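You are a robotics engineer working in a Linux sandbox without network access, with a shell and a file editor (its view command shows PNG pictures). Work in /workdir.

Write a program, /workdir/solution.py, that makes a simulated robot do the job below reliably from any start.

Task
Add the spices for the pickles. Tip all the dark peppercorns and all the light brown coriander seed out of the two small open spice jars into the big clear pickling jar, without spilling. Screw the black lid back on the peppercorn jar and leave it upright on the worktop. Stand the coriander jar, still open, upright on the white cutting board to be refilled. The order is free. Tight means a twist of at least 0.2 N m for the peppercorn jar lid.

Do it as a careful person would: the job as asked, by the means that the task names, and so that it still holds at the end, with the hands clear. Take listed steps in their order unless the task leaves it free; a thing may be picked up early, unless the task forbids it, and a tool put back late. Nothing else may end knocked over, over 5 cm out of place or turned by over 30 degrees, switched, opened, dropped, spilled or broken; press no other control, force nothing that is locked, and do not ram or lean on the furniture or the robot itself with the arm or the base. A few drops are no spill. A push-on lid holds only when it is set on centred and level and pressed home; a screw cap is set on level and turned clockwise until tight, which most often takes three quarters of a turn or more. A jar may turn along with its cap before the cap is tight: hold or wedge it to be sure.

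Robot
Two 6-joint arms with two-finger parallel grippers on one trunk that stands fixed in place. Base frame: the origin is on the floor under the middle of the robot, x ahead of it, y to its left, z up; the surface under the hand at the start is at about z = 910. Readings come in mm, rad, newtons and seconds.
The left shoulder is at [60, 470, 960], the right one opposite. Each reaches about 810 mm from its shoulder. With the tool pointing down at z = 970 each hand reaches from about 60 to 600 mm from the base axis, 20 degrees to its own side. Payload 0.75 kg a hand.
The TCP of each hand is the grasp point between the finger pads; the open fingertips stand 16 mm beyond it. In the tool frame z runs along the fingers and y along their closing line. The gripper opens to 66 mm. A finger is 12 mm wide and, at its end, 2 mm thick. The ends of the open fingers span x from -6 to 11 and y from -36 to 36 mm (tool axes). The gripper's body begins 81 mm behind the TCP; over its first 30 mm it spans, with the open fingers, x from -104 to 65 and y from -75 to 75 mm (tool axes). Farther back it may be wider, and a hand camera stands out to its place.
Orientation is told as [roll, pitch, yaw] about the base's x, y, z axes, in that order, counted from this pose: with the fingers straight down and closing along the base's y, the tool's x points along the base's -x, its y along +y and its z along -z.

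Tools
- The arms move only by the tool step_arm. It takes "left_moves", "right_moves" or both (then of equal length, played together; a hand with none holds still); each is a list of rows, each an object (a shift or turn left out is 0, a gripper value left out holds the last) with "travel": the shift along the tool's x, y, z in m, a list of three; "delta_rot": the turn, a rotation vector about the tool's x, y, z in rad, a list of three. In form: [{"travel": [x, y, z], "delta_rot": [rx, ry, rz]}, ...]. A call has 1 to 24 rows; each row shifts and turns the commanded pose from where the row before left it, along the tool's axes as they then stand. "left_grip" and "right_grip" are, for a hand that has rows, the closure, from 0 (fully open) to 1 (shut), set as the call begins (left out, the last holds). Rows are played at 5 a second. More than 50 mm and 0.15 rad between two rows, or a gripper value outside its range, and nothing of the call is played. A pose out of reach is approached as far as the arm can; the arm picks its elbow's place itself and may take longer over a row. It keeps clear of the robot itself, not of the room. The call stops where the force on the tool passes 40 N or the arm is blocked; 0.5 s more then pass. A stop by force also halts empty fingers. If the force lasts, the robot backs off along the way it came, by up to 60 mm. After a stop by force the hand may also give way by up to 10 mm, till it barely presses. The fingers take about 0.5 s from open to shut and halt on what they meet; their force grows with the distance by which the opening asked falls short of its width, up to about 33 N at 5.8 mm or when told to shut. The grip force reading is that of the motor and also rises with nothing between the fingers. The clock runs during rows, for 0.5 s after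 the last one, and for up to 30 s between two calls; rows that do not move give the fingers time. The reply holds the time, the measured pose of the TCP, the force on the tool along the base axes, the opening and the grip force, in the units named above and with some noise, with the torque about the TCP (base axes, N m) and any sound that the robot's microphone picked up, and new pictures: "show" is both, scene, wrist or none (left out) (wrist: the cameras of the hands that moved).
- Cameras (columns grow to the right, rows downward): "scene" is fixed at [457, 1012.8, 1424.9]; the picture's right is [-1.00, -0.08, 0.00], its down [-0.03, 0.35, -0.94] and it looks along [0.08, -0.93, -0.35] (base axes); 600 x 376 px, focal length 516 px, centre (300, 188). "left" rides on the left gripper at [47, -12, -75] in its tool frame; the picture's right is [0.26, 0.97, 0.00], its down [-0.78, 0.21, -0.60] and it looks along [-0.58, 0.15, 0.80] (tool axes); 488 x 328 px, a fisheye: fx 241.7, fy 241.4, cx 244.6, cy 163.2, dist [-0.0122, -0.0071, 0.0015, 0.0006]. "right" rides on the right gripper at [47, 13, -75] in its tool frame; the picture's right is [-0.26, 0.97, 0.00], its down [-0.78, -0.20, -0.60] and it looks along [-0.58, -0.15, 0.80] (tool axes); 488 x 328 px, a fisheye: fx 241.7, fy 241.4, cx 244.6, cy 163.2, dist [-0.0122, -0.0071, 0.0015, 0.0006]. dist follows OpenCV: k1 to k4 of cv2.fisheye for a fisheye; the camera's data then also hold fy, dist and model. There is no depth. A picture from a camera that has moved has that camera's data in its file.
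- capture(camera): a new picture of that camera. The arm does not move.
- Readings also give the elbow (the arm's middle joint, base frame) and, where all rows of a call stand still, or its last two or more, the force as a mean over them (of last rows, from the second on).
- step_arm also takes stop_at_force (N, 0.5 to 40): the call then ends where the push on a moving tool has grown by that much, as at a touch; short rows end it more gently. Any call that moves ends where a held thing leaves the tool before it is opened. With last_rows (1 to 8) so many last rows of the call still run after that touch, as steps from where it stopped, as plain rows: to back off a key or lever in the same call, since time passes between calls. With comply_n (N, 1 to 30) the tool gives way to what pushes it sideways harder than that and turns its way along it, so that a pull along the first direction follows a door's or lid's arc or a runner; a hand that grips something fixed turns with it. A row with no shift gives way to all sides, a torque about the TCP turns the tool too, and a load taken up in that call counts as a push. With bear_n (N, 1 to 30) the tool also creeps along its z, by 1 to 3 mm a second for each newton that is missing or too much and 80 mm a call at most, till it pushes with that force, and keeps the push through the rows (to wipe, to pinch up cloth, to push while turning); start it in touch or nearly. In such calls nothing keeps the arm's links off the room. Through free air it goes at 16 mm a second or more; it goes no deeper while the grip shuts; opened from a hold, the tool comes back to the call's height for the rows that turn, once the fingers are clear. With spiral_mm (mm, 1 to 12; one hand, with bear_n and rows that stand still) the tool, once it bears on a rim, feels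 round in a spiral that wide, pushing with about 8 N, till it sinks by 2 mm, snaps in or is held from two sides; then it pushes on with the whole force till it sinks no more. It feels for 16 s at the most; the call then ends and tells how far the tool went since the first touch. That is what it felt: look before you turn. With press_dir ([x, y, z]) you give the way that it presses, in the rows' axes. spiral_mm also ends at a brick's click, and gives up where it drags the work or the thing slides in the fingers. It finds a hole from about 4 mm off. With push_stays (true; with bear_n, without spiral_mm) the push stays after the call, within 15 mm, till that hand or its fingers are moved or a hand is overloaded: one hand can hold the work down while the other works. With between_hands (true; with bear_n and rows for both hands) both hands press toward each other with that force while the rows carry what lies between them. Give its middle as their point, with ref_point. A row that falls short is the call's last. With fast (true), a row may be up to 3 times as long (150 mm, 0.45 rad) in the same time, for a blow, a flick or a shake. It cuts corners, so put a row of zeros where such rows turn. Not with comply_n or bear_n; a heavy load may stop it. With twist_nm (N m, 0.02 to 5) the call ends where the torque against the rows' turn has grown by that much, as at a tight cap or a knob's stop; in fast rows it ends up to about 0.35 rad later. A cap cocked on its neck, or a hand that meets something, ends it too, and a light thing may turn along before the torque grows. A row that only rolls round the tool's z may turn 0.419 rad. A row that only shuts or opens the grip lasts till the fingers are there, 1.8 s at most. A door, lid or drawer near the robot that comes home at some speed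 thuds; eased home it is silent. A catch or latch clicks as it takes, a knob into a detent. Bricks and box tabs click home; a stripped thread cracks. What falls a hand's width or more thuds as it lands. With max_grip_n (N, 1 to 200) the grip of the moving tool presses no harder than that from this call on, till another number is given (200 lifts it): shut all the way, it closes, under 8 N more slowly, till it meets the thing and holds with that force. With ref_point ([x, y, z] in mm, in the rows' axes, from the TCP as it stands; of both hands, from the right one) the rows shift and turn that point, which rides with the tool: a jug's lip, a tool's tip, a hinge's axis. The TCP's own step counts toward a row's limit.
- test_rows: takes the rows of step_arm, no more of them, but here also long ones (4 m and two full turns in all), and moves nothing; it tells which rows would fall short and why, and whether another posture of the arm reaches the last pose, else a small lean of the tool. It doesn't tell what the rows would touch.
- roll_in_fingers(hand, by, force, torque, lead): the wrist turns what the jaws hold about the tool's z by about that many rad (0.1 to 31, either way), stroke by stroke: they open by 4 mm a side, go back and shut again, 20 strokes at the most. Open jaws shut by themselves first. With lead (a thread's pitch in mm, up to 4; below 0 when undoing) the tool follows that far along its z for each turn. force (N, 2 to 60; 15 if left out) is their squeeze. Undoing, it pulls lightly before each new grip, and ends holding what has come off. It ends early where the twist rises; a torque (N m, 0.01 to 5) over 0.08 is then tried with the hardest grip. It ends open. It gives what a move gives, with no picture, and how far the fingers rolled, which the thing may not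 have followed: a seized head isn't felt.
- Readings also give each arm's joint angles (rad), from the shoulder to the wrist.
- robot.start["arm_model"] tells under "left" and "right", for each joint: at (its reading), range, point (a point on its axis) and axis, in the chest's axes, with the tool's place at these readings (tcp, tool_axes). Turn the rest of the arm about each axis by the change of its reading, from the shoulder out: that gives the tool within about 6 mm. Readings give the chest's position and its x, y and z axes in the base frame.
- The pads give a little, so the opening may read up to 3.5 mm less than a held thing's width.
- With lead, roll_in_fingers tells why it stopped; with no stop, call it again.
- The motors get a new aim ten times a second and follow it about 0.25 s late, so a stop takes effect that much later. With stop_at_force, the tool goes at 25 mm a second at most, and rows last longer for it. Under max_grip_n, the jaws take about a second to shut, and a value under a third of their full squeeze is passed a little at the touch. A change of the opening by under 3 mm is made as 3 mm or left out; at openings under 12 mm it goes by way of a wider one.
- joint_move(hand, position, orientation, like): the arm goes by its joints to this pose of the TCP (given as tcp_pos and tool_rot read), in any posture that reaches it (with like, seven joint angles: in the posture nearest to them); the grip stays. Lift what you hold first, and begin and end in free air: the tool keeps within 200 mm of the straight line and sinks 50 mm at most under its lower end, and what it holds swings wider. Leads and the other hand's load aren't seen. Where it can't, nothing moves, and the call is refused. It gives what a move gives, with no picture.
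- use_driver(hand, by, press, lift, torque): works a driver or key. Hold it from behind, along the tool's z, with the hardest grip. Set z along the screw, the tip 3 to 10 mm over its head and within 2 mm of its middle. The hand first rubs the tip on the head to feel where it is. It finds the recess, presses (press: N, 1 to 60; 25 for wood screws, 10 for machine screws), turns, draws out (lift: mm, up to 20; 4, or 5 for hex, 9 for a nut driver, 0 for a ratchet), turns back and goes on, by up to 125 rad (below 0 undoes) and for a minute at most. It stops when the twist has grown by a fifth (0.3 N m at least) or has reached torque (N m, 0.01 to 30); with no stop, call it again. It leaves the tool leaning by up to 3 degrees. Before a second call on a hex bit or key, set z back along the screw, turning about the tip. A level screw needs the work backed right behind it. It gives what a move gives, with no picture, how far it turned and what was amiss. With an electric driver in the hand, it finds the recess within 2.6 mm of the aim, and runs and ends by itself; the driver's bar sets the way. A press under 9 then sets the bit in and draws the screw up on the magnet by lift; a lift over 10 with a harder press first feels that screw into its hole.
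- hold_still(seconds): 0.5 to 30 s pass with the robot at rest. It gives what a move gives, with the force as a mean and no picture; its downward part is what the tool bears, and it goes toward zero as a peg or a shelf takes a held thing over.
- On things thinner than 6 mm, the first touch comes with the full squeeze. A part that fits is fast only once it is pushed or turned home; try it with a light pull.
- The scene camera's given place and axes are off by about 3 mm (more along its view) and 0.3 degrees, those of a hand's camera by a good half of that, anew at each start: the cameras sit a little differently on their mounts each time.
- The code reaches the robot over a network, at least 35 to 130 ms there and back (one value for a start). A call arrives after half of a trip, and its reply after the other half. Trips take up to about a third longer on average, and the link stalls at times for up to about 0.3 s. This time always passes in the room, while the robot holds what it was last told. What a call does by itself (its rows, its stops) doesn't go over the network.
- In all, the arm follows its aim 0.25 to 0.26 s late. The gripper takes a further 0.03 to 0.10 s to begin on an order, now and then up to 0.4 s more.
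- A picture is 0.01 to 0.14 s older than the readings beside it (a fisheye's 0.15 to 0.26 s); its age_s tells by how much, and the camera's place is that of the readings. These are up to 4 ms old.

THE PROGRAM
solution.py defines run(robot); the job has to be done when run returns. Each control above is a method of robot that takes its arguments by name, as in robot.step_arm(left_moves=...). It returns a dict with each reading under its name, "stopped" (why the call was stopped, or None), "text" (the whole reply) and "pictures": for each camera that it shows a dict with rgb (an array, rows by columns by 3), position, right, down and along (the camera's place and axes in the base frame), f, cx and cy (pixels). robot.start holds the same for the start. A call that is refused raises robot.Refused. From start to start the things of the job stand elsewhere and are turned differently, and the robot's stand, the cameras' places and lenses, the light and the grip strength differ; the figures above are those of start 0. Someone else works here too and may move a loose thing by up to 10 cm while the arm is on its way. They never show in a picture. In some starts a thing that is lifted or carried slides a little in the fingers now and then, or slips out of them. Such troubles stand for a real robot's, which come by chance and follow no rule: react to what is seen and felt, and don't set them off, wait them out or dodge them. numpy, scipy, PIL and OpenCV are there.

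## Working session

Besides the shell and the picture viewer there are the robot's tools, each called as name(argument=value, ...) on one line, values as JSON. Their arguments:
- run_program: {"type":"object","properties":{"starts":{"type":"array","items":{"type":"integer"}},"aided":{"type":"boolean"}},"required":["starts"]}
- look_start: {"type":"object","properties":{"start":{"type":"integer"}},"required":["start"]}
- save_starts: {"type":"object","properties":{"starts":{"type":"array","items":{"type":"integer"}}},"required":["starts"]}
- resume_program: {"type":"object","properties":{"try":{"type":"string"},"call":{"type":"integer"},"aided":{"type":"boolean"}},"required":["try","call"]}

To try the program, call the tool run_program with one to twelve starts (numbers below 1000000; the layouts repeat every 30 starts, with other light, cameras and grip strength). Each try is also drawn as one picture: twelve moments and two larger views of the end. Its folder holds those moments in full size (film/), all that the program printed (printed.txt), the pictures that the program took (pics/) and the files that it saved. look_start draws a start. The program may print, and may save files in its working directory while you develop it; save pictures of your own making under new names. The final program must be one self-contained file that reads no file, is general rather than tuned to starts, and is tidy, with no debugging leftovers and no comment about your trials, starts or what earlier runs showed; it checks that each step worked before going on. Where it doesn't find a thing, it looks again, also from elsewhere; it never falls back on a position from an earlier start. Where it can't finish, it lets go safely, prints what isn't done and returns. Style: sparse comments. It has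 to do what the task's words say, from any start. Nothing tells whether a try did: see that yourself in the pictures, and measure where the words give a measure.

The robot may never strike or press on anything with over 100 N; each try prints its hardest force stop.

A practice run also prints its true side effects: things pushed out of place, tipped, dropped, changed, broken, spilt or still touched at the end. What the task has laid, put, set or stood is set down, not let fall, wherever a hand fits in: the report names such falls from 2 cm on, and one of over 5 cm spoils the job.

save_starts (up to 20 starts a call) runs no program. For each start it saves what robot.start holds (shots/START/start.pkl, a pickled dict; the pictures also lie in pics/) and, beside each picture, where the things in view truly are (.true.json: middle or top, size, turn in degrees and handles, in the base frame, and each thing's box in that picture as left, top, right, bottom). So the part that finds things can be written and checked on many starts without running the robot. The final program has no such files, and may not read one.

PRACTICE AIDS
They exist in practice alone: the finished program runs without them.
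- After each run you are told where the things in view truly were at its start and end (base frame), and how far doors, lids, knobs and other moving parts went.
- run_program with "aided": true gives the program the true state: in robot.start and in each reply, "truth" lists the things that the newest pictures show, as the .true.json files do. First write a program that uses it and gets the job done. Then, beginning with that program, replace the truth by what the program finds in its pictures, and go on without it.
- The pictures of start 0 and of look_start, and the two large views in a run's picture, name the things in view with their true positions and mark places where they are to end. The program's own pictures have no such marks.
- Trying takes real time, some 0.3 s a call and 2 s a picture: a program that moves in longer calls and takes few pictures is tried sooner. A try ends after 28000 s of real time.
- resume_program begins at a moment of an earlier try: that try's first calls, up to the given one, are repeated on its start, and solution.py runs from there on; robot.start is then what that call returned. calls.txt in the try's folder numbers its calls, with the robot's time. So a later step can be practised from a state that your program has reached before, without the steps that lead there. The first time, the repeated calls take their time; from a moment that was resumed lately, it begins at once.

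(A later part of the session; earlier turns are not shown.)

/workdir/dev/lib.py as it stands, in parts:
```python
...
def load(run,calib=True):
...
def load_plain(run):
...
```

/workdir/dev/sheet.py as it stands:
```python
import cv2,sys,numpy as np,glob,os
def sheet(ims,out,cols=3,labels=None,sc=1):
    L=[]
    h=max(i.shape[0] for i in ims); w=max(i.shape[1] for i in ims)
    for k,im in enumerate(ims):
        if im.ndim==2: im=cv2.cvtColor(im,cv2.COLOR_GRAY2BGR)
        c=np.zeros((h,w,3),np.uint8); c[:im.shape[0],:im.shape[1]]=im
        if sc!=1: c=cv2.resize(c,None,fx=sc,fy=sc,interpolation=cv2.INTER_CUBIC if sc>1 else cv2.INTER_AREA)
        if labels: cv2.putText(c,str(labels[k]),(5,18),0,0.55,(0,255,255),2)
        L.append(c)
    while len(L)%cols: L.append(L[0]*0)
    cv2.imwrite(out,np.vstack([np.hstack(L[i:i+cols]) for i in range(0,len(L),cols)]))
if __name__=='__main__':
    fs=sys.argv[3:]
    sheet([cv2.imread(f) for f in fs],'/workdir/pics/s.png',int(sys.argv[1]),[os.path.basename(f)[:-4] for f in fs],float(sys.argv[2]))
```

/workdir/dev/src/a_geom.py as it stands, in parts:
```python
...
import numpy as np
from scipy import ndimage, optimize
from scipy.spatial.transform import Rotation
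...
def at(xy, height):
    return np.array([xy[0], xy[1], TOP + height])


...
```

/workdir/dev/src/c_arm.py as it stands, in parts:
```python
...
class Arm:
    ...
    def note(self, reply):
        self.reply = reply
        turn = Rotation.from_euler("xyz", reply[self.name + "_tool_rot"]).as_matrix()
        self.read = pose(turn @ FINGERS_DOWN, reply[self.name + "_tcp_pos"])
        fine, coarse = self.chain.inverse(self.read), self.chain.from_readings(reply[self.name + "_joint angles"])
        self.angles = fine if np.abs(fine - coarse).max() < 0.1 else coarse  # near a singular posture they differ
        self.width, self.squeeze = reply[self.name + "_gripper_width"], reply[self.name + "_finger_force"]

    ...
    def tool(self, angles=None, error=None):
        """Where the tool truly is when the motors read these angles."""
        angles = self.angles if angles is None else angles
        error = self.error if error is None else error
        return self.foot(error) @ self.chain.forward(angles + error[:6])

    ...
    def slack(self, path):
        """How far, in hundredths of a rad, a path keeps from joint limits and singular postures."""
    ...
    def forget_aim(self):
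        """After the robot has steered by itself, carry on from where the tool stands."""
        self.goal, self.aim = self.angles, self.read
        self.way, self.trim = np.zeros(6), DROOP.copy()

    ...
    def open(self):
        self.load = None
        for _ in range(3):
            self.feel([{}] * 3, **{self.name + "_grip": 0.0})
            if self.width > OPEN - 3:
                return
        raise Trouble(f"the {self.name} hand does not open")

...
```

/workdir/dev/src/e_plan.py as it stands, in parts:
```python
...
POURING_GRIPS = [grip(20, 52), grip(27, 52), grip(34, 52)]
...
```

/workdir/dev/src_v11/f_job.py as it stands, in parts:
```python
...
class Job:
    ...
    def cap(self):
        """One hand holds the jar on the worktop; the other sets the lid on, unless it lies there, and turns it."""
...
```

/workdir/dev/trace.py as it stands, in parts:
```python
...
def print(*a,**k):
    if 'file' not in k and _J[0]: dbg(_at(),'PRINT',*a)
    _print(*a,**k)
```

```bash
cd /workdir/dev; sed -n 341,663p src/f_job.py; cat lib.py build.sh
```

```text
        if margin(arm, RAISING_GRIPS) < min(0, margin(reacher, REACHING_GRIPS) - 5):
            arm = reacher
            self.pick(arm, jar, REACHING_GRIPS)
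            self.put_where(arm, self.plan.spots(jar, at((350, 120 * arm.side), 0)),
                           lambda foot: margin(arm, RAISING_GRIPS, foot, AHEAD))
        self.pick(arm, jar, RAISING_GRIPS)
        self.put_where(arm, self.plan.spots(jar, jar.foot))

    # ---- the steps

    def empty(self, jar):
        arm = max(self.arms, key=lambda arm: 100 * min(ENOUGH, self.plan.pouring(arm, POURING_GRIPS[1], self.big)[0])
                  - 0.1 * arm.distance(jar.foot))
        self.fetch(arm, jar)
        self.pour(arm, self.plan.other(arm))

    def pour(self, arm, watcher):
        """Tip the load out while the other hand's camera watches the pickling jar."""
        def poses(first, last, step):
            angles = np.linspace(first, last, 1 + math.ceil(abs(last - first) / step))
            return [tipped(arm.held, mouth, azimuth, way * angle) for angle in angles]

        def roll(first, last, step):
            arm.follow(poses(first, last, step)[1:])

        for _ in range(4):
            mouth = self.big.foot
            margin, azimuth, way = self.plan.pouring(arm, arm.held, self.big)
            if margin < 0:
                raise Trouble(f"the {arm.name} hand cannot reach the pickling jar")
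            swept = [arm.bulk(arm.solve(T)) for T in poses(0, FULL_ROLL, 35)]
            if not self.plan.viewpoints(watcher, self.big, np.vstack([arm.bulk(), *swept])):
                self.travel(arm, backed(tipped(arm.held, mouth, azimuth, 0), 100))
            self.inspect(watcher, self.big, swept)
            if np.linalg.norm(self.big.foot - mouth) > 10:
                continue
            self.travel(arm, tipped(arm.held, mouth, azimuth, 0))
            roll(0, LOOK_ROLL, 7)
            arm.settle(3)
            self.refit(arm, arm.look())
            if self.sight(self.big, watcher.look()):
                break
            roll(LOOK_ROLL, 0, 7)
            self.big.unsure = True
        else:
            raise Trouble("the pickling jar's mouth is not seen under the lip")
        try:
            roll(LOOK_ROLL, 72, 4)
            arm.settle(3)
            roll(72, 120, 2.5)
            roll(120, FULL_ROLL, 2.5)
            for _ in range(2):
                roll(FULL_ROLL, FULL_ROLL - 16, 8)
                roll(FULL_ROLL - 16, FULL_ROLL, 8)
            arm.play([{}] * 4)
        except Trouble:
            if arm.holds():
                misses = [np.linalg.norm(difference(T, arm.tool())[3:]) for T in poses(0, FULL_ROLL, 1)]
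                roll(np.argmin(misses), 0, 7)
            raise
        self.refit(arm, arm.look())
        views = []
        for first, last in (FULL_ROLL, LOOK_ROLL), (LOOK_ROLL, 0):
            roll(first, last, 8)
            views.append(arm.look())
        if seeds_seen(arm, views) > 0.2:
            raise Trouble(f"the {arm.load.name} is not empty yet")
        arm.load.full = False
        self.park(watcher)

    def stand_on_board(self):
        jar, spots = self.coriander, self.plan.board_spots()
        arm = min(self.arms, key=lambda arm: arm.distance(spots[0]))
        self.fetch(arm, jar)
        self.put_where(arm, spots)
        if read_map(self.plan.room.on_board, jar.foot[None])[0] < 35:
            raise Trouble("the coriander jar does not stand well within the board")

    def site(self, turner, ignore, *ratings):
        """A place where both hands can work on the peppercorn jar, and its margin."""
        return choose(self.plan.spots(self.pepper, at((280, 100 * turner.side), 0), ignore),
                      lambda foot: self.plan.capping(turner, foot, [self.pepper, self.lid], PUT_ERROR), *ratings)

    def arrange(self, turner):
        """Stand the peppercorn jar where both hands can work on it, and the lid where it can be gripped level."""
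        jar, lid, plan = self.pepper, self.lid, self.plan
        holder, both = plan.other(turner), [jar, lid]
        nearer = min(self.arms, key=lambda arm: arm.distance(lid.foot))

        def capping(foot):
            return plan.capping(turner, foot, both, PUT_ERROR)

        def leaves_lid(foot):
            return plan.best_grip(nearer, lid.foot, LID_GRIPS, both, stack(jar, pose(np.eye(3), foot)))[0]

        site, margin = self.site(turner, [], leaves_lid)
        if margin < 1.5 * ENOUGH:
            site, margin = self.site(turner, [lid])
            if margin < ENOUGH / 2:
                raise Trouble("there is no place where both hands can work on the peppercorn jar")
            self.bring(jar, MOVING_GRIPS, leaves_lid, site + [0, 150 * turner.side, 0], turner)
        elif self.carrier(jar):
            self.bring(jar, MOVING_GRIPS, lambda foot: min(capping(foot), leaves_lid(foot)), site, turner)
        if nearer is holder:
            self.bring(lid, LID_GRIPS, lambda foot: plan.best_grip(turner, foot, LID_GRIPS, [lid])[0], site, holder)
        if plan.capping(turner, jar.foot, both) >= ENOUGH:
            site = jar.foot
        hold = holder.solve(plan.stance(holder, site, HOLDING_GRIP, both)[1])
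        beside = np.vstack([holder.balls(hold), stack(jar, pose(np.eye(3), site))])
        self.bring(lid, LID_GRIPS, lambda foot: plan.stance(turner, foot, TURNING_GRIP, [lid], beside)[0],
                   lid.foot, turner)
        if plan.capping(turner, jar.foot, [jar]) < ENOUGH:
            self.bring(jar, MOVING_GRIPS, lambda foot: plan.capping(turner, foot, [jar], PUT_ERROR), site, turner)

    def cap(self):
        """One hand holds the jar on the worktop; the other sets the lid on, unless it lies there, and turns it."""
        plan = self.plan
        if self.capped.foot is None:
            jar = self.pepper
            turner = max(self.arms, key=lambda arm: 100 * min(ENOUGH, self.site(arm, [self.lid])[1])
                         - 0.1 * arm.distance(self.lid.foot))
            self.arrange(turner)
        else:
            jar = self.capped
            turner = max(self.arms, key=lambda arm: plan.capping(arm, jar.foot, [jar]))
            self.bring(jar, MOVING_GRIPS, lambda foot: plan.capping(turner, foot, [jar]), jar.foot, turner)
        holder = plan.other(turner)
        self.take(holder, jar, [HOLDING_GRIP])
        holder.move(shifted(holder.tool(holder.goal), -2 * UP))
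        headings = plan.stroke(turner, jar.foot, [jar, self.lid], holder.balls(holder.goal, holder.width), -2)
        if len(headings) < 5:
            raise Trouble("the hand has no room to turn the lid")
        if jar is self.pepper:
            self.pick(turner, self.lid, [TURNING_GRIP])
            self.seat(turner, holder, headings[0])
        self.screw(turner, holder, headings)
        self.park(turner)
        self.let_go(holder)
        self.inspect(holder, self.capped)

    def seat(self, turner, holder, azimuth):
        """Set the lid level on the neck: by sight, and by feel if it comes to rest on the rim."""
        jar = self.pepper

        def over(height, aside=1.5):  # seen from one side, the lid seems that much farther off than it is
            return pose(about_z(azimuth), jar.foot + height * UP + aside * heading(azimuth)) @ inv(turner.held)

        def lid_place():
            holder.note(turner.reply)
            return (turner.tool() @ turner.held)[:3, 3] - jar.foot - (self.resting_place(holder) - stood)

        self.travel(turner, over(140, 22))
        turner.settle(2)
        view = turner.look()
        self.refit(turner, view)
        holder.note(turner.reply)
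        stood = self.resting_place(holder)
        jar.foot, sharpness = pinpoint(view, stood, NECK_RING, (12, 12, 0))
        if sharpness < 0.2:
            raise Trouble("the jar's neck is not seen under the lid")
        turner.move(over(125))
        turner.move(over(104), 8)
        turner.settle(0.7)
        turner.move(over(SEATED - 1), 2)
        sunk = max(SEATED + 4, lid_place()[2] - 5)
        for width, doubtful in (3, SEATED + 2), (5, sunk):
            if lid_place()[2] > doubtful:
                turner.feel([{}] * 4, bear_n=6, spiral_mm=width)
                turner.forget_aim()
        if lid_place()[2] > sunk or np.linalg.norm(lid_place()[:2]) > 8 or not turner.holds():
            before = lid_place()[2]
            turner.move(shifted(turner.tool(), LIFT * UP), 8)
            if lid_place()[2] > before + 0.4 * LIFT:  # else the thread has caught it after all
                raise Trouble("the lid does not go onto the neck")
        self.join(jar.foot)
        turner.load, holder.load = None, self.capped

    def screw(self, turner, holder, headings):
        """Turn the lid stroke by stroke until it has resisted twice running, with the hand at different headings."""
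        jar, twists, resisted = self.capped, [], None

        def on_lid(azimuth, height):
            return pose(about_z(azimuth), jar.foot + height * UP) @ inv(turner.held)

        def free_twist():
            return np.clip(np.median(twists), 0.05, 0.15)

        def regrip(azimuth):
            turner.held = TURNING_GRIP
            self.swing(turner, on_lid(azimuth, SEATED + 20))
            view = turner.look()
            lid, sharpness = pinpoint(view, jar.foot + (SEATED - 1.5) * UP, LID_TOP, (14, 14, 0))
            if sharpness < 0.2 or greyness(view, lid) < 0.03:
                raise Trouble("the lid is not seen on the jar")
            jar.foot = np.r_[lid[:2], jar.foot[2]]
            turner.move(on_lid(azimuth, SEATED + 12))
            turner.move(on_lid(azimuth, SEATED - 1), 6)
            turner.settle(1.2)
            if not turner.shut(self.lid):
                raise Trouble("the lid could not be gripped on the jar")

        def stroke(azimuth, last):
            """Turn in steps that shrink as the twist grows; the heading at which the lid is tight, or None."""
            step, tight = 0.04, 0
            while azimuth - step > last:
                azimuth -= step
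                turner.feel(turner.rows([turner.solve(on_lid(azimuth, SEATED - 4))]))
                holder.note(turner.reply)
                if turner.reply["stopped"] or not (turner.holds() and holder.holds()):
                    raise Trouble(turner.reply["stopped"] or "a hand has lost its grip while the lid was turned")
                twists.append(turner.reply[turner.name + "_ft_torque"][2])
                twist = twists[-1] - free_twist()
                tight += twist > TIGHT
                if tight == 3:
                    break
                step = 0.04 if twist > TIGHT / 2 else 0.14
            return azimuth if tight > 1 else None

        for count in range(14):
            first = headings[len(headings) // 2 if resisted is not None and headings[0] - resisted < 0.5 else 0]
            last = headings[-1] if count else max(headings[-1], first - 90 * DEG)  # a grip across squares the lid
            if turner.width > OPEN - 3:
                regrip(first)
            before, resisted = resisted, stroke(first, last)
            jar.foot = np.r_[(turner.tool() @ turner.held)[:2, 3], jar.foot[2]]
            turner.open()
            turner.move(shifted(turner.tool(), 24 * UP), 8)
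            if before is not None and resisted is not None:
                print(f"The lid holds a twist of {twists[-1] - free_twist():.2f} N m.")
                return
        raise Trouble("the lid does not become tight")

    def swing(self, arm, T):
        """Go to the pose by the joints if the hand is about there already, else by a planned way."""
        if np.linalg.norm(T[:3, 3] - arm.tool()[:3, 3]) < 20:
            arm.play(arm.rows(sweep(arm.goal, arm.solve(T))))
        else:
            self.travel(arm, T)

    # ---- when something goes wrong

    def resting_place(self, arm):
        """Where the load would stand if it went straight down."""
        return self.plan.room.support((arm.tool() @ arm.held)[None, :3, 3])[0]

    def clearance(self, arm):
        """How high the hand carries its load, if it has one."""
        return (arm.tool() @ arm.held)[2, 3] - self.resting_place(arm)[2] if arm.load and arm.holds() else 0.0

    def release(self, arm):
        """Free the hand; a thing that it still carries is put back where it came from."""
        arm.forget_aim()
        thing = arm.load
        if thing and thing is not self.lid and arm.squeeze > 8 and 28 < arm.width < 40:  # caught by its neck
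            arm.held = pose(arm.held[:3, :3], -84 * arm.held[:3, 2])
            arm.gripped = arm.width
        if self.clearance(arm) > 20:
            self.put_where(arm, self.plan.spots(thing, thing.foot))
            return
        if self.clearance(arm) > 2:
            arm.move(shifted(arm.tool(), -self.clearance(arm) * UP), 4)
        if thing:
            thing.foot, thing.unsure, arm.load = self.resting_place(arm), True, None
        if arm.width < OPEN - 3 or self.plan.gaps(arm.bulk()[None])[0] < ENOUGH:
            self.let_go(arm)

    def clear_hands(self):
        if self.plan.room is None:
            return
        for arm in self.arms:
            arm.note(self.robot.hold_still(seconds=0.5))
        for arm in sorted(self.arms, key=lambda arm: (self.clearance(arm) > 20, -arm.tool()[2, 3])):
            for action in self.release, self.park:
                try:
                    action(arm)
                except self.troubles as trouble:
                    print("Trouble:", trouble)

    def recover(self, things):
        """Find what has been dropped, moved or lost, and stand it up if it lies."""
        for thing in things:
            if thing.unsure and not thing.lost:
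                self.inspect(min(self.arms, key=lambda arm: arm.distance(thing.foot)), thing)
        if any(thing.lost for thing in things):
            self.survey()
        for thing in things:
            if thing.lost:
                raise Trouble(f"the {thing.name} is not found")
            if thing.lies():
                if thing.full:
                    self.doubts.add(f"The {thing.name} fell over while full; seed may be spilt.")
                self.stand_up(thing)

    def attempt(self, step, needs):
        for count in range(10):
            self.failures = count
            for thing in needs:
                thing.lost |= count == 5 and thing.foot is not None
            try:
                self.recover(needs)
                step()
                return True
            except self.troubles as trouble:
                print("Trouble:", trouble)
                self.clear_hands()
        return False

    def do(self):
        undone = []
        for steps in (
                [("tip the coriander in", lambda: self.empty(self.coriander), [self.coriander, self.big]),
                 ("stand the coriander jar on the board", self.stand_on_board, [self.coriander])],
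                [("tip the peppercorns in", lambda: self.empty(self.pepper), [self.pepper, self.big]),
                 ("screw the lid on the peppercorn jar", self.cap, [self.capped, self.pepper, self.lid])]):
            while steps and self.attempt(*steps[0][1:]):
                steps.pop(0)
            undone += [name for name, _, _ in steps]
        self.clear_hands()
        print("Not done: " + "; ".join(undone) + "." if undone else "All steps are done.", *self.doubts)


def run(robot):
    Job(robot).do()
import glob,pickle,time,json,os,sys
for _f in sorted(glob.glob('/workdir/dev/src/[a-y]_*.py')): exec(compile(open(_f).read(),_f,'exec'))
from sheet import sheet
np.set_printoptions(linewidth=200,suppress=True,precision=2)
class Fake:
    Refused=ZeroDivisionError
    def __init__(s,st): s.start=st
def load(run,calib=True):
    L=pickle.load(open(f'/workdir/runs/{run}/log.pkl','rb')); st=L[0][2]
    arms=[Arm(Fake(st),h) for h in('left','right')]
    V=[]
    for k,(n,kw,r) in enumerate(L):
        for a in arms:
            if a.name in r.get('pictures',{}):
                a.note(r); v=View(r['pictures'][a.name],a,a.angles); v.call=k; v.truth=r.get('truth'); v.width=a.width; V.append(v)
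    if not run.startswith(('00','010','011','012','013','014','015')): V=V[2:]
    cache=f'/workdir/runs/{run}/cal.pkl'
    if os.path.exists(cache):
        c=pickle.load(open(cache,'rb'))
        for a,(e,w) in zip(arms,c[0]): a.error,a.window=e,w
        for v,T in zip(V,c[1]): v.T=T
        if len(c)>2: L[0][1]['specks']=c[2]
    else:
        L[0][1]['specks']=sp=calibrate(arms,V[:18]); pickle.dump(([(a.error,a.window) for a in arms],[v.T for v in V[:18]],sp),open(cache,'wb'))
    for v in V[18:]: v.T=v.arm.camera(v.angles)
    return L,arms,V
def circ(c,r,n=60):
    t=np.linspace(0,2*np.pi,n); return np.asarray(c)+r*np.c_[np.cos(t),np.sin(t),0*t]
def crop(v,curves,size=400,gamma=0.6,pad=1.3):
    px=[v.project(c) for c in curves]; A=np.vstack(px); c=(A.max(0)+A.min(0))/2; s=size/(pad*(A.max(0)-A.min(0)).max())
    M=np.array([[s,0,size/2-s*c[0]],[0,s,size/2-s*c[1]]]); im=cv2.warpAffine(v.rgb,M,(size,size),flags=cv2.INTER_CUBIC)
    im=(255*(im/255.)**gamma).astype(np.uint8)[...,::-1].copy()
    for p in px:
        for q in (p*s+M[:,2]): cv2.circle(im,(int(round(q[0])),int(round(q[1]))),1,(0,255,0),-1)
    return im
def truth_of(L,k=None):
    d={}
    for n,kw,r in (L if k is None else L[:k+1]):
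        for t in r.get('truth',[]) or []:
            if 'centre' in t: d[t['name']]=t
    return d
STARTS=[3,6,7,9,11,14,17,19,22,23,25,28]

def overlay(v,th,foot,axis=UP,gamma=0.7):
    im=(255*(v.rgb/255.)**gamma).astype(np.uint8)[...,::-1].copy()
    side=unit(np.cross(axis,v.T[:3,3]-foot)); F=np.stack([np.cross(side,axis),side,axis])
    for q in v.project(foot+th.edges[:,:3]@F): cv2.circle(im,(int(round(q[0])),int(round(q[1]))),1,(255,255,0),-1)
    return im
def view(V,k,name=None): return [v for v in V if v.call==k and name in(None,v.arm.name)][0]
def unpack(d):
    class A: window=d['window']; name=d['name']; camera=staticmethod(lambda a:d['T'])
    v=View(d['pic'],A,None); v.__dict__.update({k:d[k] for k in d if k not in('pic','window','name')}); return v
def load_plain(run):
    st=pickle.load(open('/workdir/shots/%s/start.pkl'%run.split('start')[1],'rb'))
    arms=[Arm(Fake(st),h) for h in('left','right')]; V=[]
    for f in sorted(glob.glob(f'/workdir/runs/{run}/pics/*.png'))[3:]:
        p=json.load(open(f[:-3]+'json')); p['rgb']=cv2.imread(f)[...,::-1]; a=arms['right' in f.split('/')[-1]]
        u,_,vt=np.linalg.svd(np.column_stack([p[k] for k in('right','down','along')]))
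        v=View(p,a,a.chain.inverse(pose(u@vt,p['position'])@inv(a.mount))); v.call=int(f.split('/')[-1][:3]); V.append(v)
    sp=calibrate(arms,V[:18])
    for v in V[18:]: v.T=v.arm.camera(v.angles)
    J=Job(Fake(st)); J.arms[:]=arms; J.plan.room=Room(V[:18],sp)
    for th in J.things[:5]: J.locate(th,V[:18],Grid((200,-680),(760,560),4.0),0.55)
    return J,V
#!/bin/bash
cd /workdir/dev
cat src/[a-y]_*.py $1 devwrap.py > ../solution.py && python3 -m py_compile ../solution.py
```

```bash
cd /workdir/dev; export OMP_NUM_THREADS=1; grep -n "optimize\.\|functools\.\|ndimage\." src/*.py | head; cat > t111.py <<'EOF'
exec(open('lib.py').read())
J,V=load_plain('039_start369'); arm=J.arms[0]; ch=arm.chain
def out(p): p=np.atleast_2d(p); return ch.upper*np.sin(p[:,1])+ch.fore*np.sin(p[:,1]+p[:,2])
last=[v for v in V if v.arm is arm][-1]; arm.angles=arm.goal=last.angles; arm.width=44.5
arm.load,arm.held=J.pepper,POURING_GRIPS[0]; J.pepper.full=False; J.coriander.foot=at((585,-422),10); J.arms[1].goal=J.arms[1].chain.home
class Stop(Exception): pass
_rows=arm.rows
def rows(path):
    path=np.array(path); print(np.c_[path,out(path),[arm.tool(a)[:3,3] for a in path]]); raise Stop
arm.rows=rows
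try: J.cap()
except Stop: pass
except Trouble as t: print('T',t)
s=pickle.load(open('../runs/040_start369/st.pkl','rb')); arm.note(s); arm.forget_aim(); print('stuck',arm.angles,out(arm.angles),arm.slack([arm.angles]))
try: J.cap()
except Stop: pass
except Trouble as t: print('T',t)
EOF
timeout 500 python3 t111.py
```

```text
src/b_view.py:17:        self.edges = functools.cache(lambda scale: edge_field(self.colour, scale))
src/d_scene.py:169:    return ndimage.distance_transform_edt(mask) * WORKTOP.cell
src/d_scene.py:181:    parts = ndimage.label(mask)[0]
src/d_scene.py:186:    return ndimage.map_coordinates(field, np.moveaxis(WORKTOP.index(points), -1, 0), order=1, mode="nearest")
src/d_scene.py:205:        white = bluish & (bright > 0.15) & (bright > ndimage.maximum_filter(bright, 7) - 0.06)
[[  -0.65    0.18    1.42   -1.28    0.67    1.4   355.31  402.02   73.6  1215.22]
 [  -0.65    0.18    1.32   -1.16    0.7     1.25  355.28  402.02   73.6  1245.22]
 [  -0.67    0.17    1.35   -1.1     0.71    1.17  350.55  390.73   71.99 1233.09]
 [  -0.69    0.15    1.37   -1.03    0.72    1.09  345.77  379.67   71.28 1220.97]
 [  -0.71    0.13    1.4    -0.97    0.73    1.02  340.94  368.88   71.45 1208.89]
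 [  -0.73    0.12    1.43   -0.9     0.74    0.94  336.08  358.4    72.47 1196.9 ]
 [  -0.75    0.1     1.45   -0.84    0.75    0.87  331.17  348.28   74.32 1185.04]
 [  -0.77    0.09    1.48   -0.78    0.75    0.79  326.23  338.55   76.98 1173.36]
 [  -0.79    0.07    1.51   -0.71    0.76    0.71  321.24  329.24   80.4  1161.91]
 [  -0.81    0.05    1.53   -0.65    0.77    0.64  316.22  320.4    84.56 1150.71]
 [  -0.82    0.04    1.56   -0.58    0.78    0.56  311.16  312.05   89.4  1139.82]
 [  -0.84    0.02    1.59   -0.52    0.79    0.49  306.07  304.21   94.88 1129.28]
 [  -0.86    0.      1.61   -0.46    0.8     0.41  300.94  296.91  100.95 1119.11]
 [  -0.88   -0.01    1.64   -0.39    0.81    0.33  295.79  290.17  107.55 1109.37]
 [  -0.9    -0.03    1.67   -0.33    0.82    0.26  290.6   284.01  114.63 1100.07]
 [  -0.92   -0.05    1.69   -0.26    0.82    0.18  285.38  278.42  122.14 1091.26]
 [  -0.94   -0.06    1.72   -0.2     0.83    0.11  280.14  273.43  130.   1082.96]
 [  -0.96   -0.08    1.75   -0.14    0.84    0.03  274.87  269.03  138.16 1075.2 ]
 [  -0.98   -0.09    1.77   -0.07    0.85   -0.05  269.57  265.21  146.56 1068.  ]
 [  -1.     -0.11    1.8    -0.01    0.86   -0.12  264.25  261.97  155.12 1061.39]
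 [  -1.02   -0.13    1.83    0.06    0.87   -0.2   258.91  259.29  163.78 1055.37]
 [  -1.04   -0.14    1.85    0.12    0.88   -0.27  253.55  257.15  172.48 1049.97]
 [  -1.06   -0.16    1.88    0.19    0.89   -0.35  248.17  255.54  181.16 1045.2 ]
 [  -1.08   -0.18    1.91    0.25    0.9    -0.42  242.77  254.41  189.75 1041.06]
 [  -1.1    -0.19    1.93    0.31    0.9    -0.5   237.35  253.75  198.2  1037.55]
 [  -1.12   -0.21    1.96    0.38    0.91   -0.58  231.92  253.51  206.45 1034.68]
 [  -1.14   -0.22    1.99    0.44    0.92   -0.65  226.47  253.64  214.43 1032.44]
 [  -1.15   -0.24    2.01    0.51    0.93   -0.73  221.01  254.11  222.11 1030.83]
 [  -1.17   -0.26    2.04    0.57    0.94   -0.8   215.54  254.86  229.43 1029.83]
 [  -1.19   -0.27    2.07    0.63    0.95   -0.88  210.06  255.84  236.35 1029.44]
 [  -1.21   -0.29    2.09    0.7     0.96   -0.96  204.57  256.99  242.84 1029.63]
 [  -1.23   -0.31    2.12    0.76    0.97   -1.03  199.07  258.27  248.85 1030.37]
 [  -1.25   -0.32    2.14    0.83    0.98   -1.11  193.57  259.6   254.37 1031.66]
 [  -1.27   -0.34    2.17    0.89    0.98   -1.18  188.06  260.92  259.37 1033.46]
 [  -1.29   -0.36    2.2     0.95    0.99   -1.26  182.55  262.18  263.83 1035.74]
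 [  -1.31   -0.37    2.22    1.02    1.     -1.34  177.04  263.32  267.75 1038.46]
 [  -1.33   -0.39    2.25    1.08    1.01   -1.41  171.52  264.26  271.11 1041.59]
 [  -1.35   -0.4     2.28    1.15    1.02   -1.49  166.01  264.95  273.93 1045.1 ]
 [  -1.37   -0.42    2.3     1.21    1.03   -1.56  160.5   265.32  276.21 1048.94]
 [  -1.39   -0.44    2.33    1.28    1.04   -1.64  155.    265.33  277.97 1053.06]
 [  -1.41   -0.45    2.36    1.34    1.05   -1.72  149.49  264.9   279.22 1057.43]
 [  -1.43   -0.47    2.38    1.4     1.06   -1.79  144.    264.    280.   1062.  ]
 [  -1.43   -0.41    2.46    1.48    1.03   -1.95  144.24  264.    280.   1032.  ]
 [  -1.43   -0.32    2.53    1.57    1.02   -2.13  144.48  264.    280.   1002.  ]]
stuck [-0.42 -1.02  2.04  0.25  0.88 -0.2 ] [-3.76] -36.20130908566091
[[  -0.46   -1.      2.06    0.29    0.89   -0.26    5.2   246.04  423.88 1201.92]
 [  -0.5    -0.97    2.07    0.34    0.9    -0.32   13.95  251.42  420.59 1192.03]
 [  -0.54   -0.95    2.08    0.38    0.9    -0.39   22.49  256.32  417.07 1182.39]
 [  -0.58   -0.93    2.1     0.43    0.91   -0.45   30.8   260.78  413.33 1173.05]
 [  -0.62   -0.91    2.11    0.48    0.92   -0.51   38.87  264.8   409.38 1164.03]
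 [  -0.66   -0.89    2.12    0.52    0.92   -0.58   46.71  268.42  405.23 1155.36]
 [  -0.7    -0.86    2.14    0.57    0.93   -0.64   54.31  271.64  400.89 1147.05]
 [  -0.74   -0.84    2.15    0.62    0.94   -0.71   61.65  274.5   396.35 1139.13]
 [  -0.78   -0.82    2.17    0.66    0.94   -0.77   68.73  276.99  391.61 1131.6 ]
 [  -0.83   -0.8     2.18    0.71    0.95   -0.83   75.56  279.15  386.65 1124.49]
 [  -0.87   -0.78    2.19    0.76    0.96   -0.9    82.11  280.96  381.48 1117.78]
 [  -0.91   -0.75    2.21    0.8     0.97   -0.96   88.39  282.44  376.07 1111.49]
 [  -0.95   -0.73    2.22    0.85    0.97   -1.03   94.4   283.58  370.41 1105.62]
 [  -0.99   -0.71    2.23    0.89    0.98   -1.09  100.13  284.38  364.48 1100.15]
 [  -1.03   -0.69    2.25    0.94    0.99   -1.15  105.57  284.83  358.28 1095.08]
 [  -1.07   -0.67    2.26    0.99    0.99   -1.22  110.73  284.9   351.78 1090.4 ]
 [  -1.11   -0.65    2.27    1.03    1.     -1.28  115.59  284.58  344.99 1086.09]
 [  -1.15   -0.62    2.29    1.08    1.01   -1.35  120.17  283.84  337.88 1082.13]
 [  -1.19   -0.6     2.3     1.13    1.01   -1.41  124.46  282.65  330.47 1078.49]
 [  -1.23   -0.58    2.32    1.17    1.02   -1.47  128.45  280.97  322.75 1075.16]
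 [  -1.27   -0.56    2.33    1.22    1.03   -1.54  132.15  278.78  314.72 1072.1 ]
 [  -1.31   -0.54    2.34    1.26    1.03   -1.6   135.55  276.03  306.41 1069.29]
 [  -1.35   -0.51    2.36    1.31    1.04   -1.66  138.66  272.67  297.83 1066.69]
 [  -1.39   -0.49    2.37    1.36    1.05   -1.73  141.47  268.68  289.02 1064.27]
 [  -1.43   -0.47    2.38    1.4     1.06   -1.79  144.    264.    280.   1062.  ]
 [  -1.43   -0.41    2.46    1.48    1.03   -1.95  144.24  264.    280.   1032.  ]
 [  -1.43   -0.32    2.53    1.57    1.02   -2.13  144.48  264.    280.   1002.  ]]
```

```bash
cd /workdir/dev; grep -n "optimize" src/*.py; sed -i 's/from scipy import ndimage, optimize/from scipy import ndimage/' src/a_geom.py; cat src/[a-y]_*.py > ../solution.py; cd ..; python3 -m py_compile solution.py && awk 'length>120' solution.py; python3 -m pyflakes solution.py 2>&1 | head; cp solution.py dev/final_v3.py; cp -r dev/src dev/src_v12; cat dev/src/b_view.py dev/src/d_scene.py
```

```text
src/a_geom.py:12:from scipy import ndimage, optimize
python3.13: No module named pyflakes


# ---------------------------------------------------------------- pictures

class View:
    """A hand camera's picture, with the camera's best known pose T."""

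    def __init__(self, picture, arm, angles):
        self.arm, self.angles = arm, angles
        self.T = arm.camera(angles)
        self.rgb = np.ascontiguousarray(picture["rgb"][..., :3])
        self.gray = cv2.cvtColor(self.rgb, cv2.COLOR_RGB2GRAY).astype(np.float32)
        self.focal = np.array([picture["f"], picture.get("fy", picture["f"])])
        self.centre = np.array([picture["cx"], picture["cy"]])
        self.dist = np.array(picture.get("dist", np.zeros(4)))
        self.colour = blur(np.log(self.rgb + 15.0), 0.7)
        self.edges = functools.cache(lambda scale: edge_field(self.colour, scale))

    def stretch(self, angle):
        k, square = self.dist, angle * angle
        return 1 + square * (k[0] + square * (k[1] + square * (k[2] + square * k[3])))

    def local(self, points):
        return (points - self.T[:3, 3]) @ self.T[:3, :3]

    def project(self, points):
        p = self.local(points)
        off = np.hypot(p[..., 0], p[..., 1]) + 1e-9
        angle = np.arctan2(off, p[..., 2])
        scale = angle * self.stretch(np.minimum(angle, 1.3)) / off
        return p[..., :2] * scale[..., None] * self.focal + self.centre

    def rays(self, pixels):
        """Directions in the base frame."""
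        m = (pixels - self.centre) / self.focal
        off = np.linalg.norm(m, axis=-1) + 1e-9
        angle = off
        for _ in range(4):
            angle = off / self.stretch(angle)
        return np.concatenate([m * (np.sin(angle) / off)[..., None], np.cos(angle)[..., None]],
                              -1) @ self.T[:3, :3].T

    def sample(self, image, points):
        """The image's values at a 2-D array of points, and which of them the fingers leave in view."""
        pixels = self.project(points).astype(np.float32)
        return (cv2.remap(image, pixels, None, cv2.INTER_LINEAR),
                cv2.remap(self.arm.window, pixels, None, cv2.INTER_NEAREST) > 0)


class Grid:
    """Square cells on a level plane; rows run along x."""

    def __init__(self, low, high, cell):
        self.low, self.cell = np.array(low, float), cell
        self.xy = np.dstack(np.meshgrid(np.arange(low[0], high[0], cell),
                                        np.arange(low[1], high[1], cell), indexing="ij"))
        self.shape = self.xy.shape[:2]

    def points(self, height=0.0):
        return np.dstack([self.xy, np.full(self.shape, TOP + height)])

    def place(self, index):
        return self.low + self.cell * np.asarray(index, float)

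    def index(self, xy):
        return (np.asarray(xy)[..., :2] - self.low) / self.cell

    def flatten(self, view, image, height=0.0):
        """The image as seen from straight above, and where that is to be trusted."""
        points = self.points(height)
        values, seen = view.sample(image, points)
        return values, seen & (unit(view.T[:3, 3] - points)[..., 2] > 0.4)


WORKTOP = Grid((200, -760), (900, 640), 2.0)


def blur(image, sigma):
    return cv2.GaussianBlur(np.asarray(image, np.float32), (0, 0), sigma)


def local_mean(image, seen, sigma):
    return blur(image * seen, sigma) / (blur(seen, sigma) + 1e-4)


def disc(radius):
    return cv2.getStructuringElement(cv2.MORPH_ELLIPSE, (2 * int(radius) + 1,) * 2)


def shrunk(mask, radius):
    return cv2.erode(mask.astype(np.uint8), disc(radius), borderValue=0) > 0


def grown(mask, radius):
    return cv2.dilate(mask.astype(np.uint8), disc(radius)) > 0


def edge_field(colour, scale):
    """At each pixel the edge's direction, with its angle doubled, as long as the edge stands out."""
    if scale > 1:
        colour = blur(colour, math.sqrt(scale ** 2 - 1))
    gx, gy = cv2.Sobel(colour, -1, 1, 0) * scale / 8, cv2.Sobel(colour, -1, 0, 1) * scale / 8
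    xx, xy, yy = (blur(product.mean(axis=2), 0.6 * scale) for product in (gx * gx, gx * gy, gy * gy))
    field = np.dstack([yy - xx, -2 * xy]) / (xx + yy + 0.05 ** 2 + 0.5 * blur(xx + yy, 4 * scale))[..., None]
    return field - 0.7 * blur(field, 5 * scale)


def pattern(gray, seen):
    """The fine pattern of a flattened picture, whatever its brightness."""
    log = np.log(gray + 10)
    return (local_mean(log, seen, 0.7) - local_mean(log, seen, 6)) * seen


def finger_window(views):
    """Pixels that the open fingers and the lens hood leave free: the others are dark in every view."""
    bright = np.percentile([blur(v.gray, 1) / np.percentile(v.gray, 80) for v in views], 85, axis=0)
    dark = grown(shrunk(bright < 0.42, 3), 3).astype(np.uint8)
    for outline in cv2.findContours(dark, cv2.RETR_EXTERNAL, cv2.CHAIN_APPROX_SIMPLE)[0]:
        if cv2.boundingRect(outline)[2] < dark.shape[1] / 2:
            cv2.fillConvexPoly(dark, cv2.convexHull(outline), 1)
    return shrunk(dark == 0, 3).astype(np.uint8)


# ---------------------------------------------------------------- calibration

ERROR_SPREAD = np.r_[np.array([2, 1, 1, 5, 2, 4]) * DEG,        # joint zeros
                     5, 5, 12, np.array([0.5, 0.5, 0.1]) * DEG,  # place of the arm's foot
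                     2, 2, 2, np.full(3, 0.25 * DEG)]            # camera on its mount
VIEW_SPREAD = np.repeat([0.6, 0.1 * DEG], 3)


def worktop_features(view):
    gray, seen = WORKTOP.flatten(view, view.gray)
    image = np.clip(128 + 250 * pattern(gray, seen), 0, 255).astype(np.uint8)
    finder = cv2.SIFT_create(1200, contrastThreshold=0.03, sigma=1.2, enable_precise_upscale=True)
    keys, looks = finder.detectAndCompute(image, shrunk(seen, 4).astype(np.uint8))
    return WORKTOP.place(np.reshape([key.pt[::-1] for key in keys], (-1, 2))), looks


def shared_points(views, reach):
    """For each two views, the rays along which both see the same specks of the worktop."""
    features = [worktop_features(view) for view in views]
    pairs = []
    for i, j in itertools.combinations(range(len(views)), 2):
        (a, looks_a), (b, looks_b) = features[i], features[j]
        if min(len(a), len(b)) < 20:
            continue
        near = (np.linalg.norm(a[:, None] - b[None], axis=2) < reach).astype(np.uint8)
        found = [m[0] for m in cv2.BFMatcher().knnMatch(looks_a, looks_b, 2, mask=near)
                 if m and m[0].distance < min(280, 0.8 * m[-1].distance if len(m) > 1 else 280)]
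        if len(found) < 15:
            continue
        a, b = a[[m.queryIdx for m in found]], b[[m.trainIdx for m in found]]
        good = cv2.findHomography(a, b, cv2.RANSAC, 2.5)[1].ravel() > 0
        if good.sum() >= 15:
            rays = [unit(views[k].local(np.c_[xy[good], np.full(good.sum(), TOP)]))
                    for k, xy in ((i, a), (j, b))]
            pairs.append((i, j, *rays))
    return pairs


def on_worktop(camera, rays):
    d = rays @ camera[:3, :3].T
    return camera[:3, 3] + d * ((TOP - camera[2, 3]) / d[:, 2])[:, None]


def mismatch(A, B, rays_a, rays_b):
    """How far, in about pixels, camera B's rays miss where camera A's rays meet the worktop."""
    return 240 * (unit((on_worktop(A, rays_a) - B[:3, 3]) @ B[:3, :3]) - rays_b)


def adjust(arms, views, pairs, slacks):
    """Fit the arms' errors and the views' poses so that the shared points agree."""
    first = 6 * len(views)
    size = len(ERROR_SPREAD)
    steps = np.diag(VIEW_SPREAD / 100)
    for slack in slacks:
        H = np.zeros((first + size * len(arms),) * 2)
        g = np.zeros(len(H))

        def add(columns, J, residual, weight=1.0):
            H[np.ix_(columns, columns)] += (J.T * weight) @ J
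            g[columns] += (J.T * weight) @ residual

        own = {arm: first + size * k + np.arange(size) for k, arm in enumerate(arms)}
        for arm in arms:
            add(own[arm], np.diag(1 / ERROR_SPREAD), arm.error / ERROR_SPREAD)
        for k, view in enumerate(views):
            model = view.arm.camera(view.angles)
            J = np.transpose([difference(view.arm.camera(view.angles, view.arm.error + step), model)
                              for step in np.diag(ERROR_SPREAD / 100)]) / (ERROR_SPREAD / 100)
            add(np.r_[6 * k:6 * k + 6, own[view.arm]], np.c_[np.eye(6), -J] / VIEW_SPREAD[:, None],
                difference(view.T, model) / VIEW_SPREAD)
        misses = []
        for i, j, a, b in pairs:
            A, B = views[i].T, views[j].T
            miss = mismatch(A, B, a, b)
            moved = ([mismatch(nudged(A, step), B, a, b) for step in steps]
                     + [mismatch(A, nudged(B, step), a, b) for step in steps])
            J = (np.array(moved) - miss).reshape(12, -1).T / np.tile(VIEW_SPREAD / 100, 2)
            misses.append(np.linalg.norm(miss, axis=1))
            add(np.r_[6 * i:6 * i + 6, 6 * j:6 * j + 6], J, miss.ravel(),
                np.repeat(1 / (1 + (misses[-1] / slack) ** 2), 3))
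        change = -np.linalg.solve(H, g)
        for k, view in enumerate(views):
            view.T = nudged(view.T, change[6 * k:6 * k + 6])
        for arm in arms:
            arm.error = arm.error + change[own[arm]]
    return float(np.median(np.concatenate(misses)))


def calibrate(arms, views):
    """Fit the arms' errors; returns the specks that were seen to lie in the worktop's plane."""
    for arm in arms:
        arm.window = finger_window([view for view in views if view.arm is arm])
    for reach, slacks in ((200, (50, 20, 5, 2, 1)), (12, (2, 1, 0.5, 0.5))):
        pairs = shared_points(views, reach)
        if len(pairs) < len(views):
            raise Trouble("the worktop's pattern is not seen well enough to calibrate the arms")
        miss = adjust(arms, views, pairs, slacks)
    if miss > 1:
        raise Trouble("the pictures of the worktop do not agree")
    return np.vstack([on_worktop(views[i].T, a)[np.linalg.norm(mismatch(views[i].T, views[j].T, a, b), axis=1) < 1]
                      for i, j, a, b in pairs])


# ---------------------------------------------------------------- the things

def ring(radius, height, count, middle=0, span=360, thickness=0.0):
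    """A level circle or arc, in degrees from the viewer (at +x): points, tangents, sideways offsets."""
    a = (middle + ((np.arange(count) + 0.5) / count - 0.5) * span) * DEG
    return np.c_[radius * np.cos(a), radius * np.sin(a), np.full(count, height), -np.sin(a), np.cos(a), 0 * a,
                 thickness / 2 * (-1) ** np.arange(count)]


def flanks(low, high, count):
    """The same for both sides of a silhouette, from one (radius, height) to another."""
    side = np.c_[np.linspace((0, *low), (0, *high), count),
                 np.tile(unit(np.subtract((0, *high), (0, *low))), (count, 1)), np.zeros(count)]
    return np.vstack([side, side * [1, -1, 1, 1, -1, 1, 1]])


def lattice(*spans):
    """All whole-numbered points within these spans of zero."""
    return np.array(list(itertools.product(*(range(-n, n + 1) for n in spans))), float)


class Look:
    """How a round thing shows: its edges, and tints as (marks on it, marks beside it, colour between them)."""

    def __init__(self, edges, *tints):
        self.edges, self.tints = np.vstack(edges), tints
        self.middle = self.edges[:, 2].mean()

    def score(self, views, feet, axes=UP, tinted=True):
        """How well the views agree with the thing having its foot and its axis at each of these."""
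        feet, axes = np.broadcast_arrays(np.atleast_2d(feet), axes)
        total, weight = np.zeros((2, len(feet)))
        for view in views:
            middles = feet + axes * self.middle
            eye = view.T[:3, 3] - middles
            far = np.linalg.norm(eye, axis=1)
            use = view.sample(view.gray, middles[:, None])[1][:, 0] & (far < 650)
            if not use.any():
                continue
            side = unit(np.cross(axes[use], eye[use]))
            frames = np.stack([np.cross(side, axes[use]), side, axes[use]], axis=1)
            foot = feet[use, None]
            tangents = self.edges[:, 3:6] @ frames
            points = foot + self.edges[:, :3] @ frames + self.edges[:, 6:] * unit(np.cross(tangents, eye[use, None]))
            dx, dy = unit(view.project(points + tangents) - view.project(points)).transpose(2, 0, 1)
            edge, seen = view.sample(view.edges(max(1, round(500 / np.median(far)) / 2)), points)
            agree = np.mean(seen * (edge[..., 0] * (dx * dx - dy * dy) + edge[..., 1] * 2 * dx * dy), axis=1)
            for *marks, colour in self.tints if tinted else ():
                (on, free_on), (off, free_off) = (view.sample(view.colour, foot + m[:, :3] @ frames) for m in marks)
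                contrast = (on.mean(axis=1) - off.mean(axis=1)) @ colour
                agree += np.minimum(contrast, 0.15) * (free_on.all(axis=1) & free_off.all(axis=1))
            near = np.minimum(1, (330 / far[use]) ** 2)
            total[use] += near * agree
            weight[use] += near * seen.mean(axis=1)
        return total / (weight + 0.15 * len(views))


class Thing:
    """A thing, with a sure score for it and its looks when standing and when fallen (empty, full).

    Its bulk is a list of drums: radius, height, and how much an overlap with that drum counts.
    """

    def __init__(self, name, bulk, sure, standing, *fallen):
        self.name, self.bulk, self.sure, self.standing, self.fallen = name, bulk, sure, standing, fallen
        self.radius, self.height = bulk[0][0], bulk[-1][1]
        self.foot, self.axis = None, UP
        self.full = self.unsure = self.lost = False

    def lies(self):
        return self.axis[2] < 0.5

    def look(self, axis):
        return self.fallen[self.full] if axis[2] < 0.5 else self.standing

    def middle(self):
        return self.foot + self.axis * self.look(self.axis).middle

    def drums(self):
        """Upright drums that cover it where it is: a point on the axis, the radius, the top and the weight."""
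        if self.lies():
            return [(point, 30, point[2] + self.radius, 1) for point in self.foot + np.outer((15, 45, 78), self.axis)]
        return [(self.foot, radius, self.foot[2] + height, weight) for radius, height, weight in self.bulk]


GREEN = np.array([-1.0, 2.0, -1.0])
BLACK = np.array([0.25, -0.95, 0.5])
SEATED = 85.5  # height of the lid's lower edge on the neck before it is turned
BODY = [ring(24, 43.5, 10), flanks((24, 47), (24, 61), 3), flanks((21.5, 8), (21.5, 20), 2)]
LABEL = [ring(24, 43.5, 16), ring(23, 66, 12), flanks((24, 46), (24, 63), 5)]
PAPER = lattice(0, 2, 1) * [0, 8, 5] + 54 * UP, flanks((33, 45), (33, 65), 3), (-0.3, 0, 0.45)
SEEDS = lattice(0, 1, 1) * 8 + 18 * UP, lattice(0, 1, 1) * 8 + 108 * UP, (-0.08, -0.06, -0.08)


def spice_jar(name, colour):
    neck = [ring(18.6, 77.7, 24, thickness=2.0), flanks((23, 66), (19.5, 73), 2)]
    tint = ring(18.6, 77.7, 8), flanks((32, 45), (30, 80), 3), colour
    return Thing(name, [(24, 93, 1)], 0.24, Look(neck + BODY, tint),
                 Look(neck + LABEL, tint, PAPER), Look(neck + LABEL, tint, PAPER, SEEDS))


def small_lid(name, colour):
    tint = ring(12, 15, 6), ring(30, 7, 8), colour
    return Thing(name, [(20, 15, 1)], 0.38, Look([ring(20, 14, 20), ring(20, 0, 8, 0, 180)], tint))


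def capped_jar():
    lid = [ring(20, 97.5, 28), ring(20, 83.5, 8, 0, 180), ring(18.6, 77.7, 6, 0, 120, thickness=2.0)]
    tint = ring(12, 98, 6), flanks((32, 70), (30, 95), 3), BLACK
    return Thing("capped jar", [(24, 99, 1)], 0.24, Look(lid + BODY, tint), Look(lid + LABEL, tint, PAPER))


def pickling_jar():
    edges = [ring(55.3, 186.5, 40, thickness=7), ring(50, 180, 8, 180, 125), ring(50, 155.5, 8, 180, 100)]
    tint = ring(55.3, 186.5, 16), ring(68, 190, 16), (-0.3, 0, 0.15)
    bulk = [(80, 150, 0.25), (59, 190, 1)]  # its body is square: only the corners reach the outer drum
    return Thing("pickling jar", bulk, 0.15, Look(edges, tint))


def outline(*arcs):
    """Marks just on the dark and just on the light side of arcs, each led by its dark side's sign."""
    return [np.vstack([ring(radius + side * dark, *rest)[:, :3] for dark, radius, *rest in arcs])
            for side in (0.75, -0.75)]


NECK_RING = outline((1, 17, 78, 40), (-1, 20, 78, 40))
LID_OUTLINE = outline((-1, 20, 14.5, 28, 180, 160), (-1, 20, 0, 20, 0, 120))
LID_TOP = outline((-1, 20, 14.5, 40, 180, 220))


def pinpoint(view, foot, marks, spans, pull=0.0):
    """The foot within these spans, in mm, at which an outline shows most sharply; and that sharpness."""
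    toward = unit((view.T[:3, 3] - foot) * [1, 1, 0])
    frame = np.array([toward, np.cross(UP, toward), UP])
    best = foot
    for shifts in lattice(*spans), 0.25 * lattice(*np.minimum(spans, 4)):
        feet = best + shifts @ frame
        dark, light = (view.sample(view.colour, feet[:, None] + side @ frame)[0][..., 0] for side in marks)
        scores = np.tanh((light - dark) / 0.35).mean(axis=1) - pull * np.sum((feet - foot) ** 2, axis=1)
        best = feet[np.argmax(scores)]
    return best, scores.max()


def greyness(view, foot):
    """How much less brown than the rest of the picture it is where a lid with this foot has its top."""
    cold = view.colour[..., 2] - view.colour[..., 0]
    top = view.sample(cold, foot + 14.5 * UP + 3.5 * lattice(3, 3, 0)[None])[0]
    return np.median(top) - np.median(cold[view.arm.window > 0])


def seeds_seen(arm, views):
    """The share of the held jar's bottom that is dark in all these views, whatever lies behind it."""
    points = np.vstack([ring(radius, height, radius * 2)[:, :3] for radius in (4, 10, 15) for height in (5, 10, 15)])
    dark = True
    for view in views:
        gray, seen = view.sample(blur(view.gray, 1.5), apply(arm.tool(view.angles) @ arm.held, points)[None])
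        dark = dark & seen & (gray < 0.45 * np.percentile(view.gray, 80))
    return dark.sum() / max(1, seen.sum())


BOARD_HEIGHT = 10.0
CLUTTER_HEIGHT = 75.0


def depth(mask):
    """How far each cell of the worktop grid lies inside the mask."""
    return ndimage.distance_transform_edt(mask) * WORKTOP.cell


def opened(mask, radius):
    return depth(depth(mask) <= radius) <= radius


def closed(mask, radius):
    return ~opened(~mask, radius)


def largest(mask):
    parts = ndimage.label(mask)[0]
    return mask & (parts == np.argmax(np.bincount(parts.ravel(), mask.ravel())))


def read_map(field, points):
    return ndimage.map_coordinates(field, np.moveaxis(WORKTOP.index(points), -1, 0), order=1, mode="nearest")


class Room:
    """Distance maps of the worktop, the white board and the clutter, from the colours seen on them."""

    def __init__(self, views, specks):
        cells = np.round(WORKTOP.index(specks)).astype(int)
        stone = np.zeros(WORKTOP.shape, bool)
        stone[tuple(cells[((cells >= 0) & (cells < WORKTOP.shape)).all(axis=1)].T)] = True
        layers = []
        for view in views:
            colour, seen = WORKTOP.flatten(view, view.colour, BOARD_HEIGHT)
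            if (seen & stone).sum() > 30:
                colour -= np.median(colour[seen & grown(stone, 5)], axis=0)
                layers.append(np.ma.array(colour, mask=np.dstack([~seen] * 3)))
        colour = blur(np.ma.median(np.ma.stack(layers), axis=0).filled(0), 1.5)
        bluish, bright = colour[..., 2] - colour[..., 0] > 0.2, colour.mean(axis=2)
        green = colour @ GREEN > 0.24
        white = bluish & (bright > 0.15) & (bright > ndimage.maximum_filter(bright, 7) - 0.06)

        slab = largest(opened(closed(bluish & (bright > 0.15) | green, 24), 100))
        room = depth(white) * slab
        if room.max() < 50:
            raise Trouble("no free part of a white board is seen")
        board = depth(~largest(room > 40)) <= 50
        clutter = opened(closed(bluish | green, 10) & ~board, 26) | green & slab

        top = np.zeros(WORKTOP.shape, np.uint8)
        solid = opened(closed(stone | slab, 40), 30).astype(np.uint8)
        cv2.fillConvexPoly(top, cv2.convexHull(cv2.findNonZero(solid)), 1)
        self.to_edge = depth(np.pad(top, 1))[1:-1, 1:-1]
        self.to_clutter = depth(~clutter)
        self.to_board = depth(~board)
        self.on_board = depth(board)

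    def support(self, points):
        """The points, set on the worktop or on the board."""
        return np.c_[points[:, :2], TOP + BOARD_HEIGHT * (read_map(self.to_board, points) == 0)]
```

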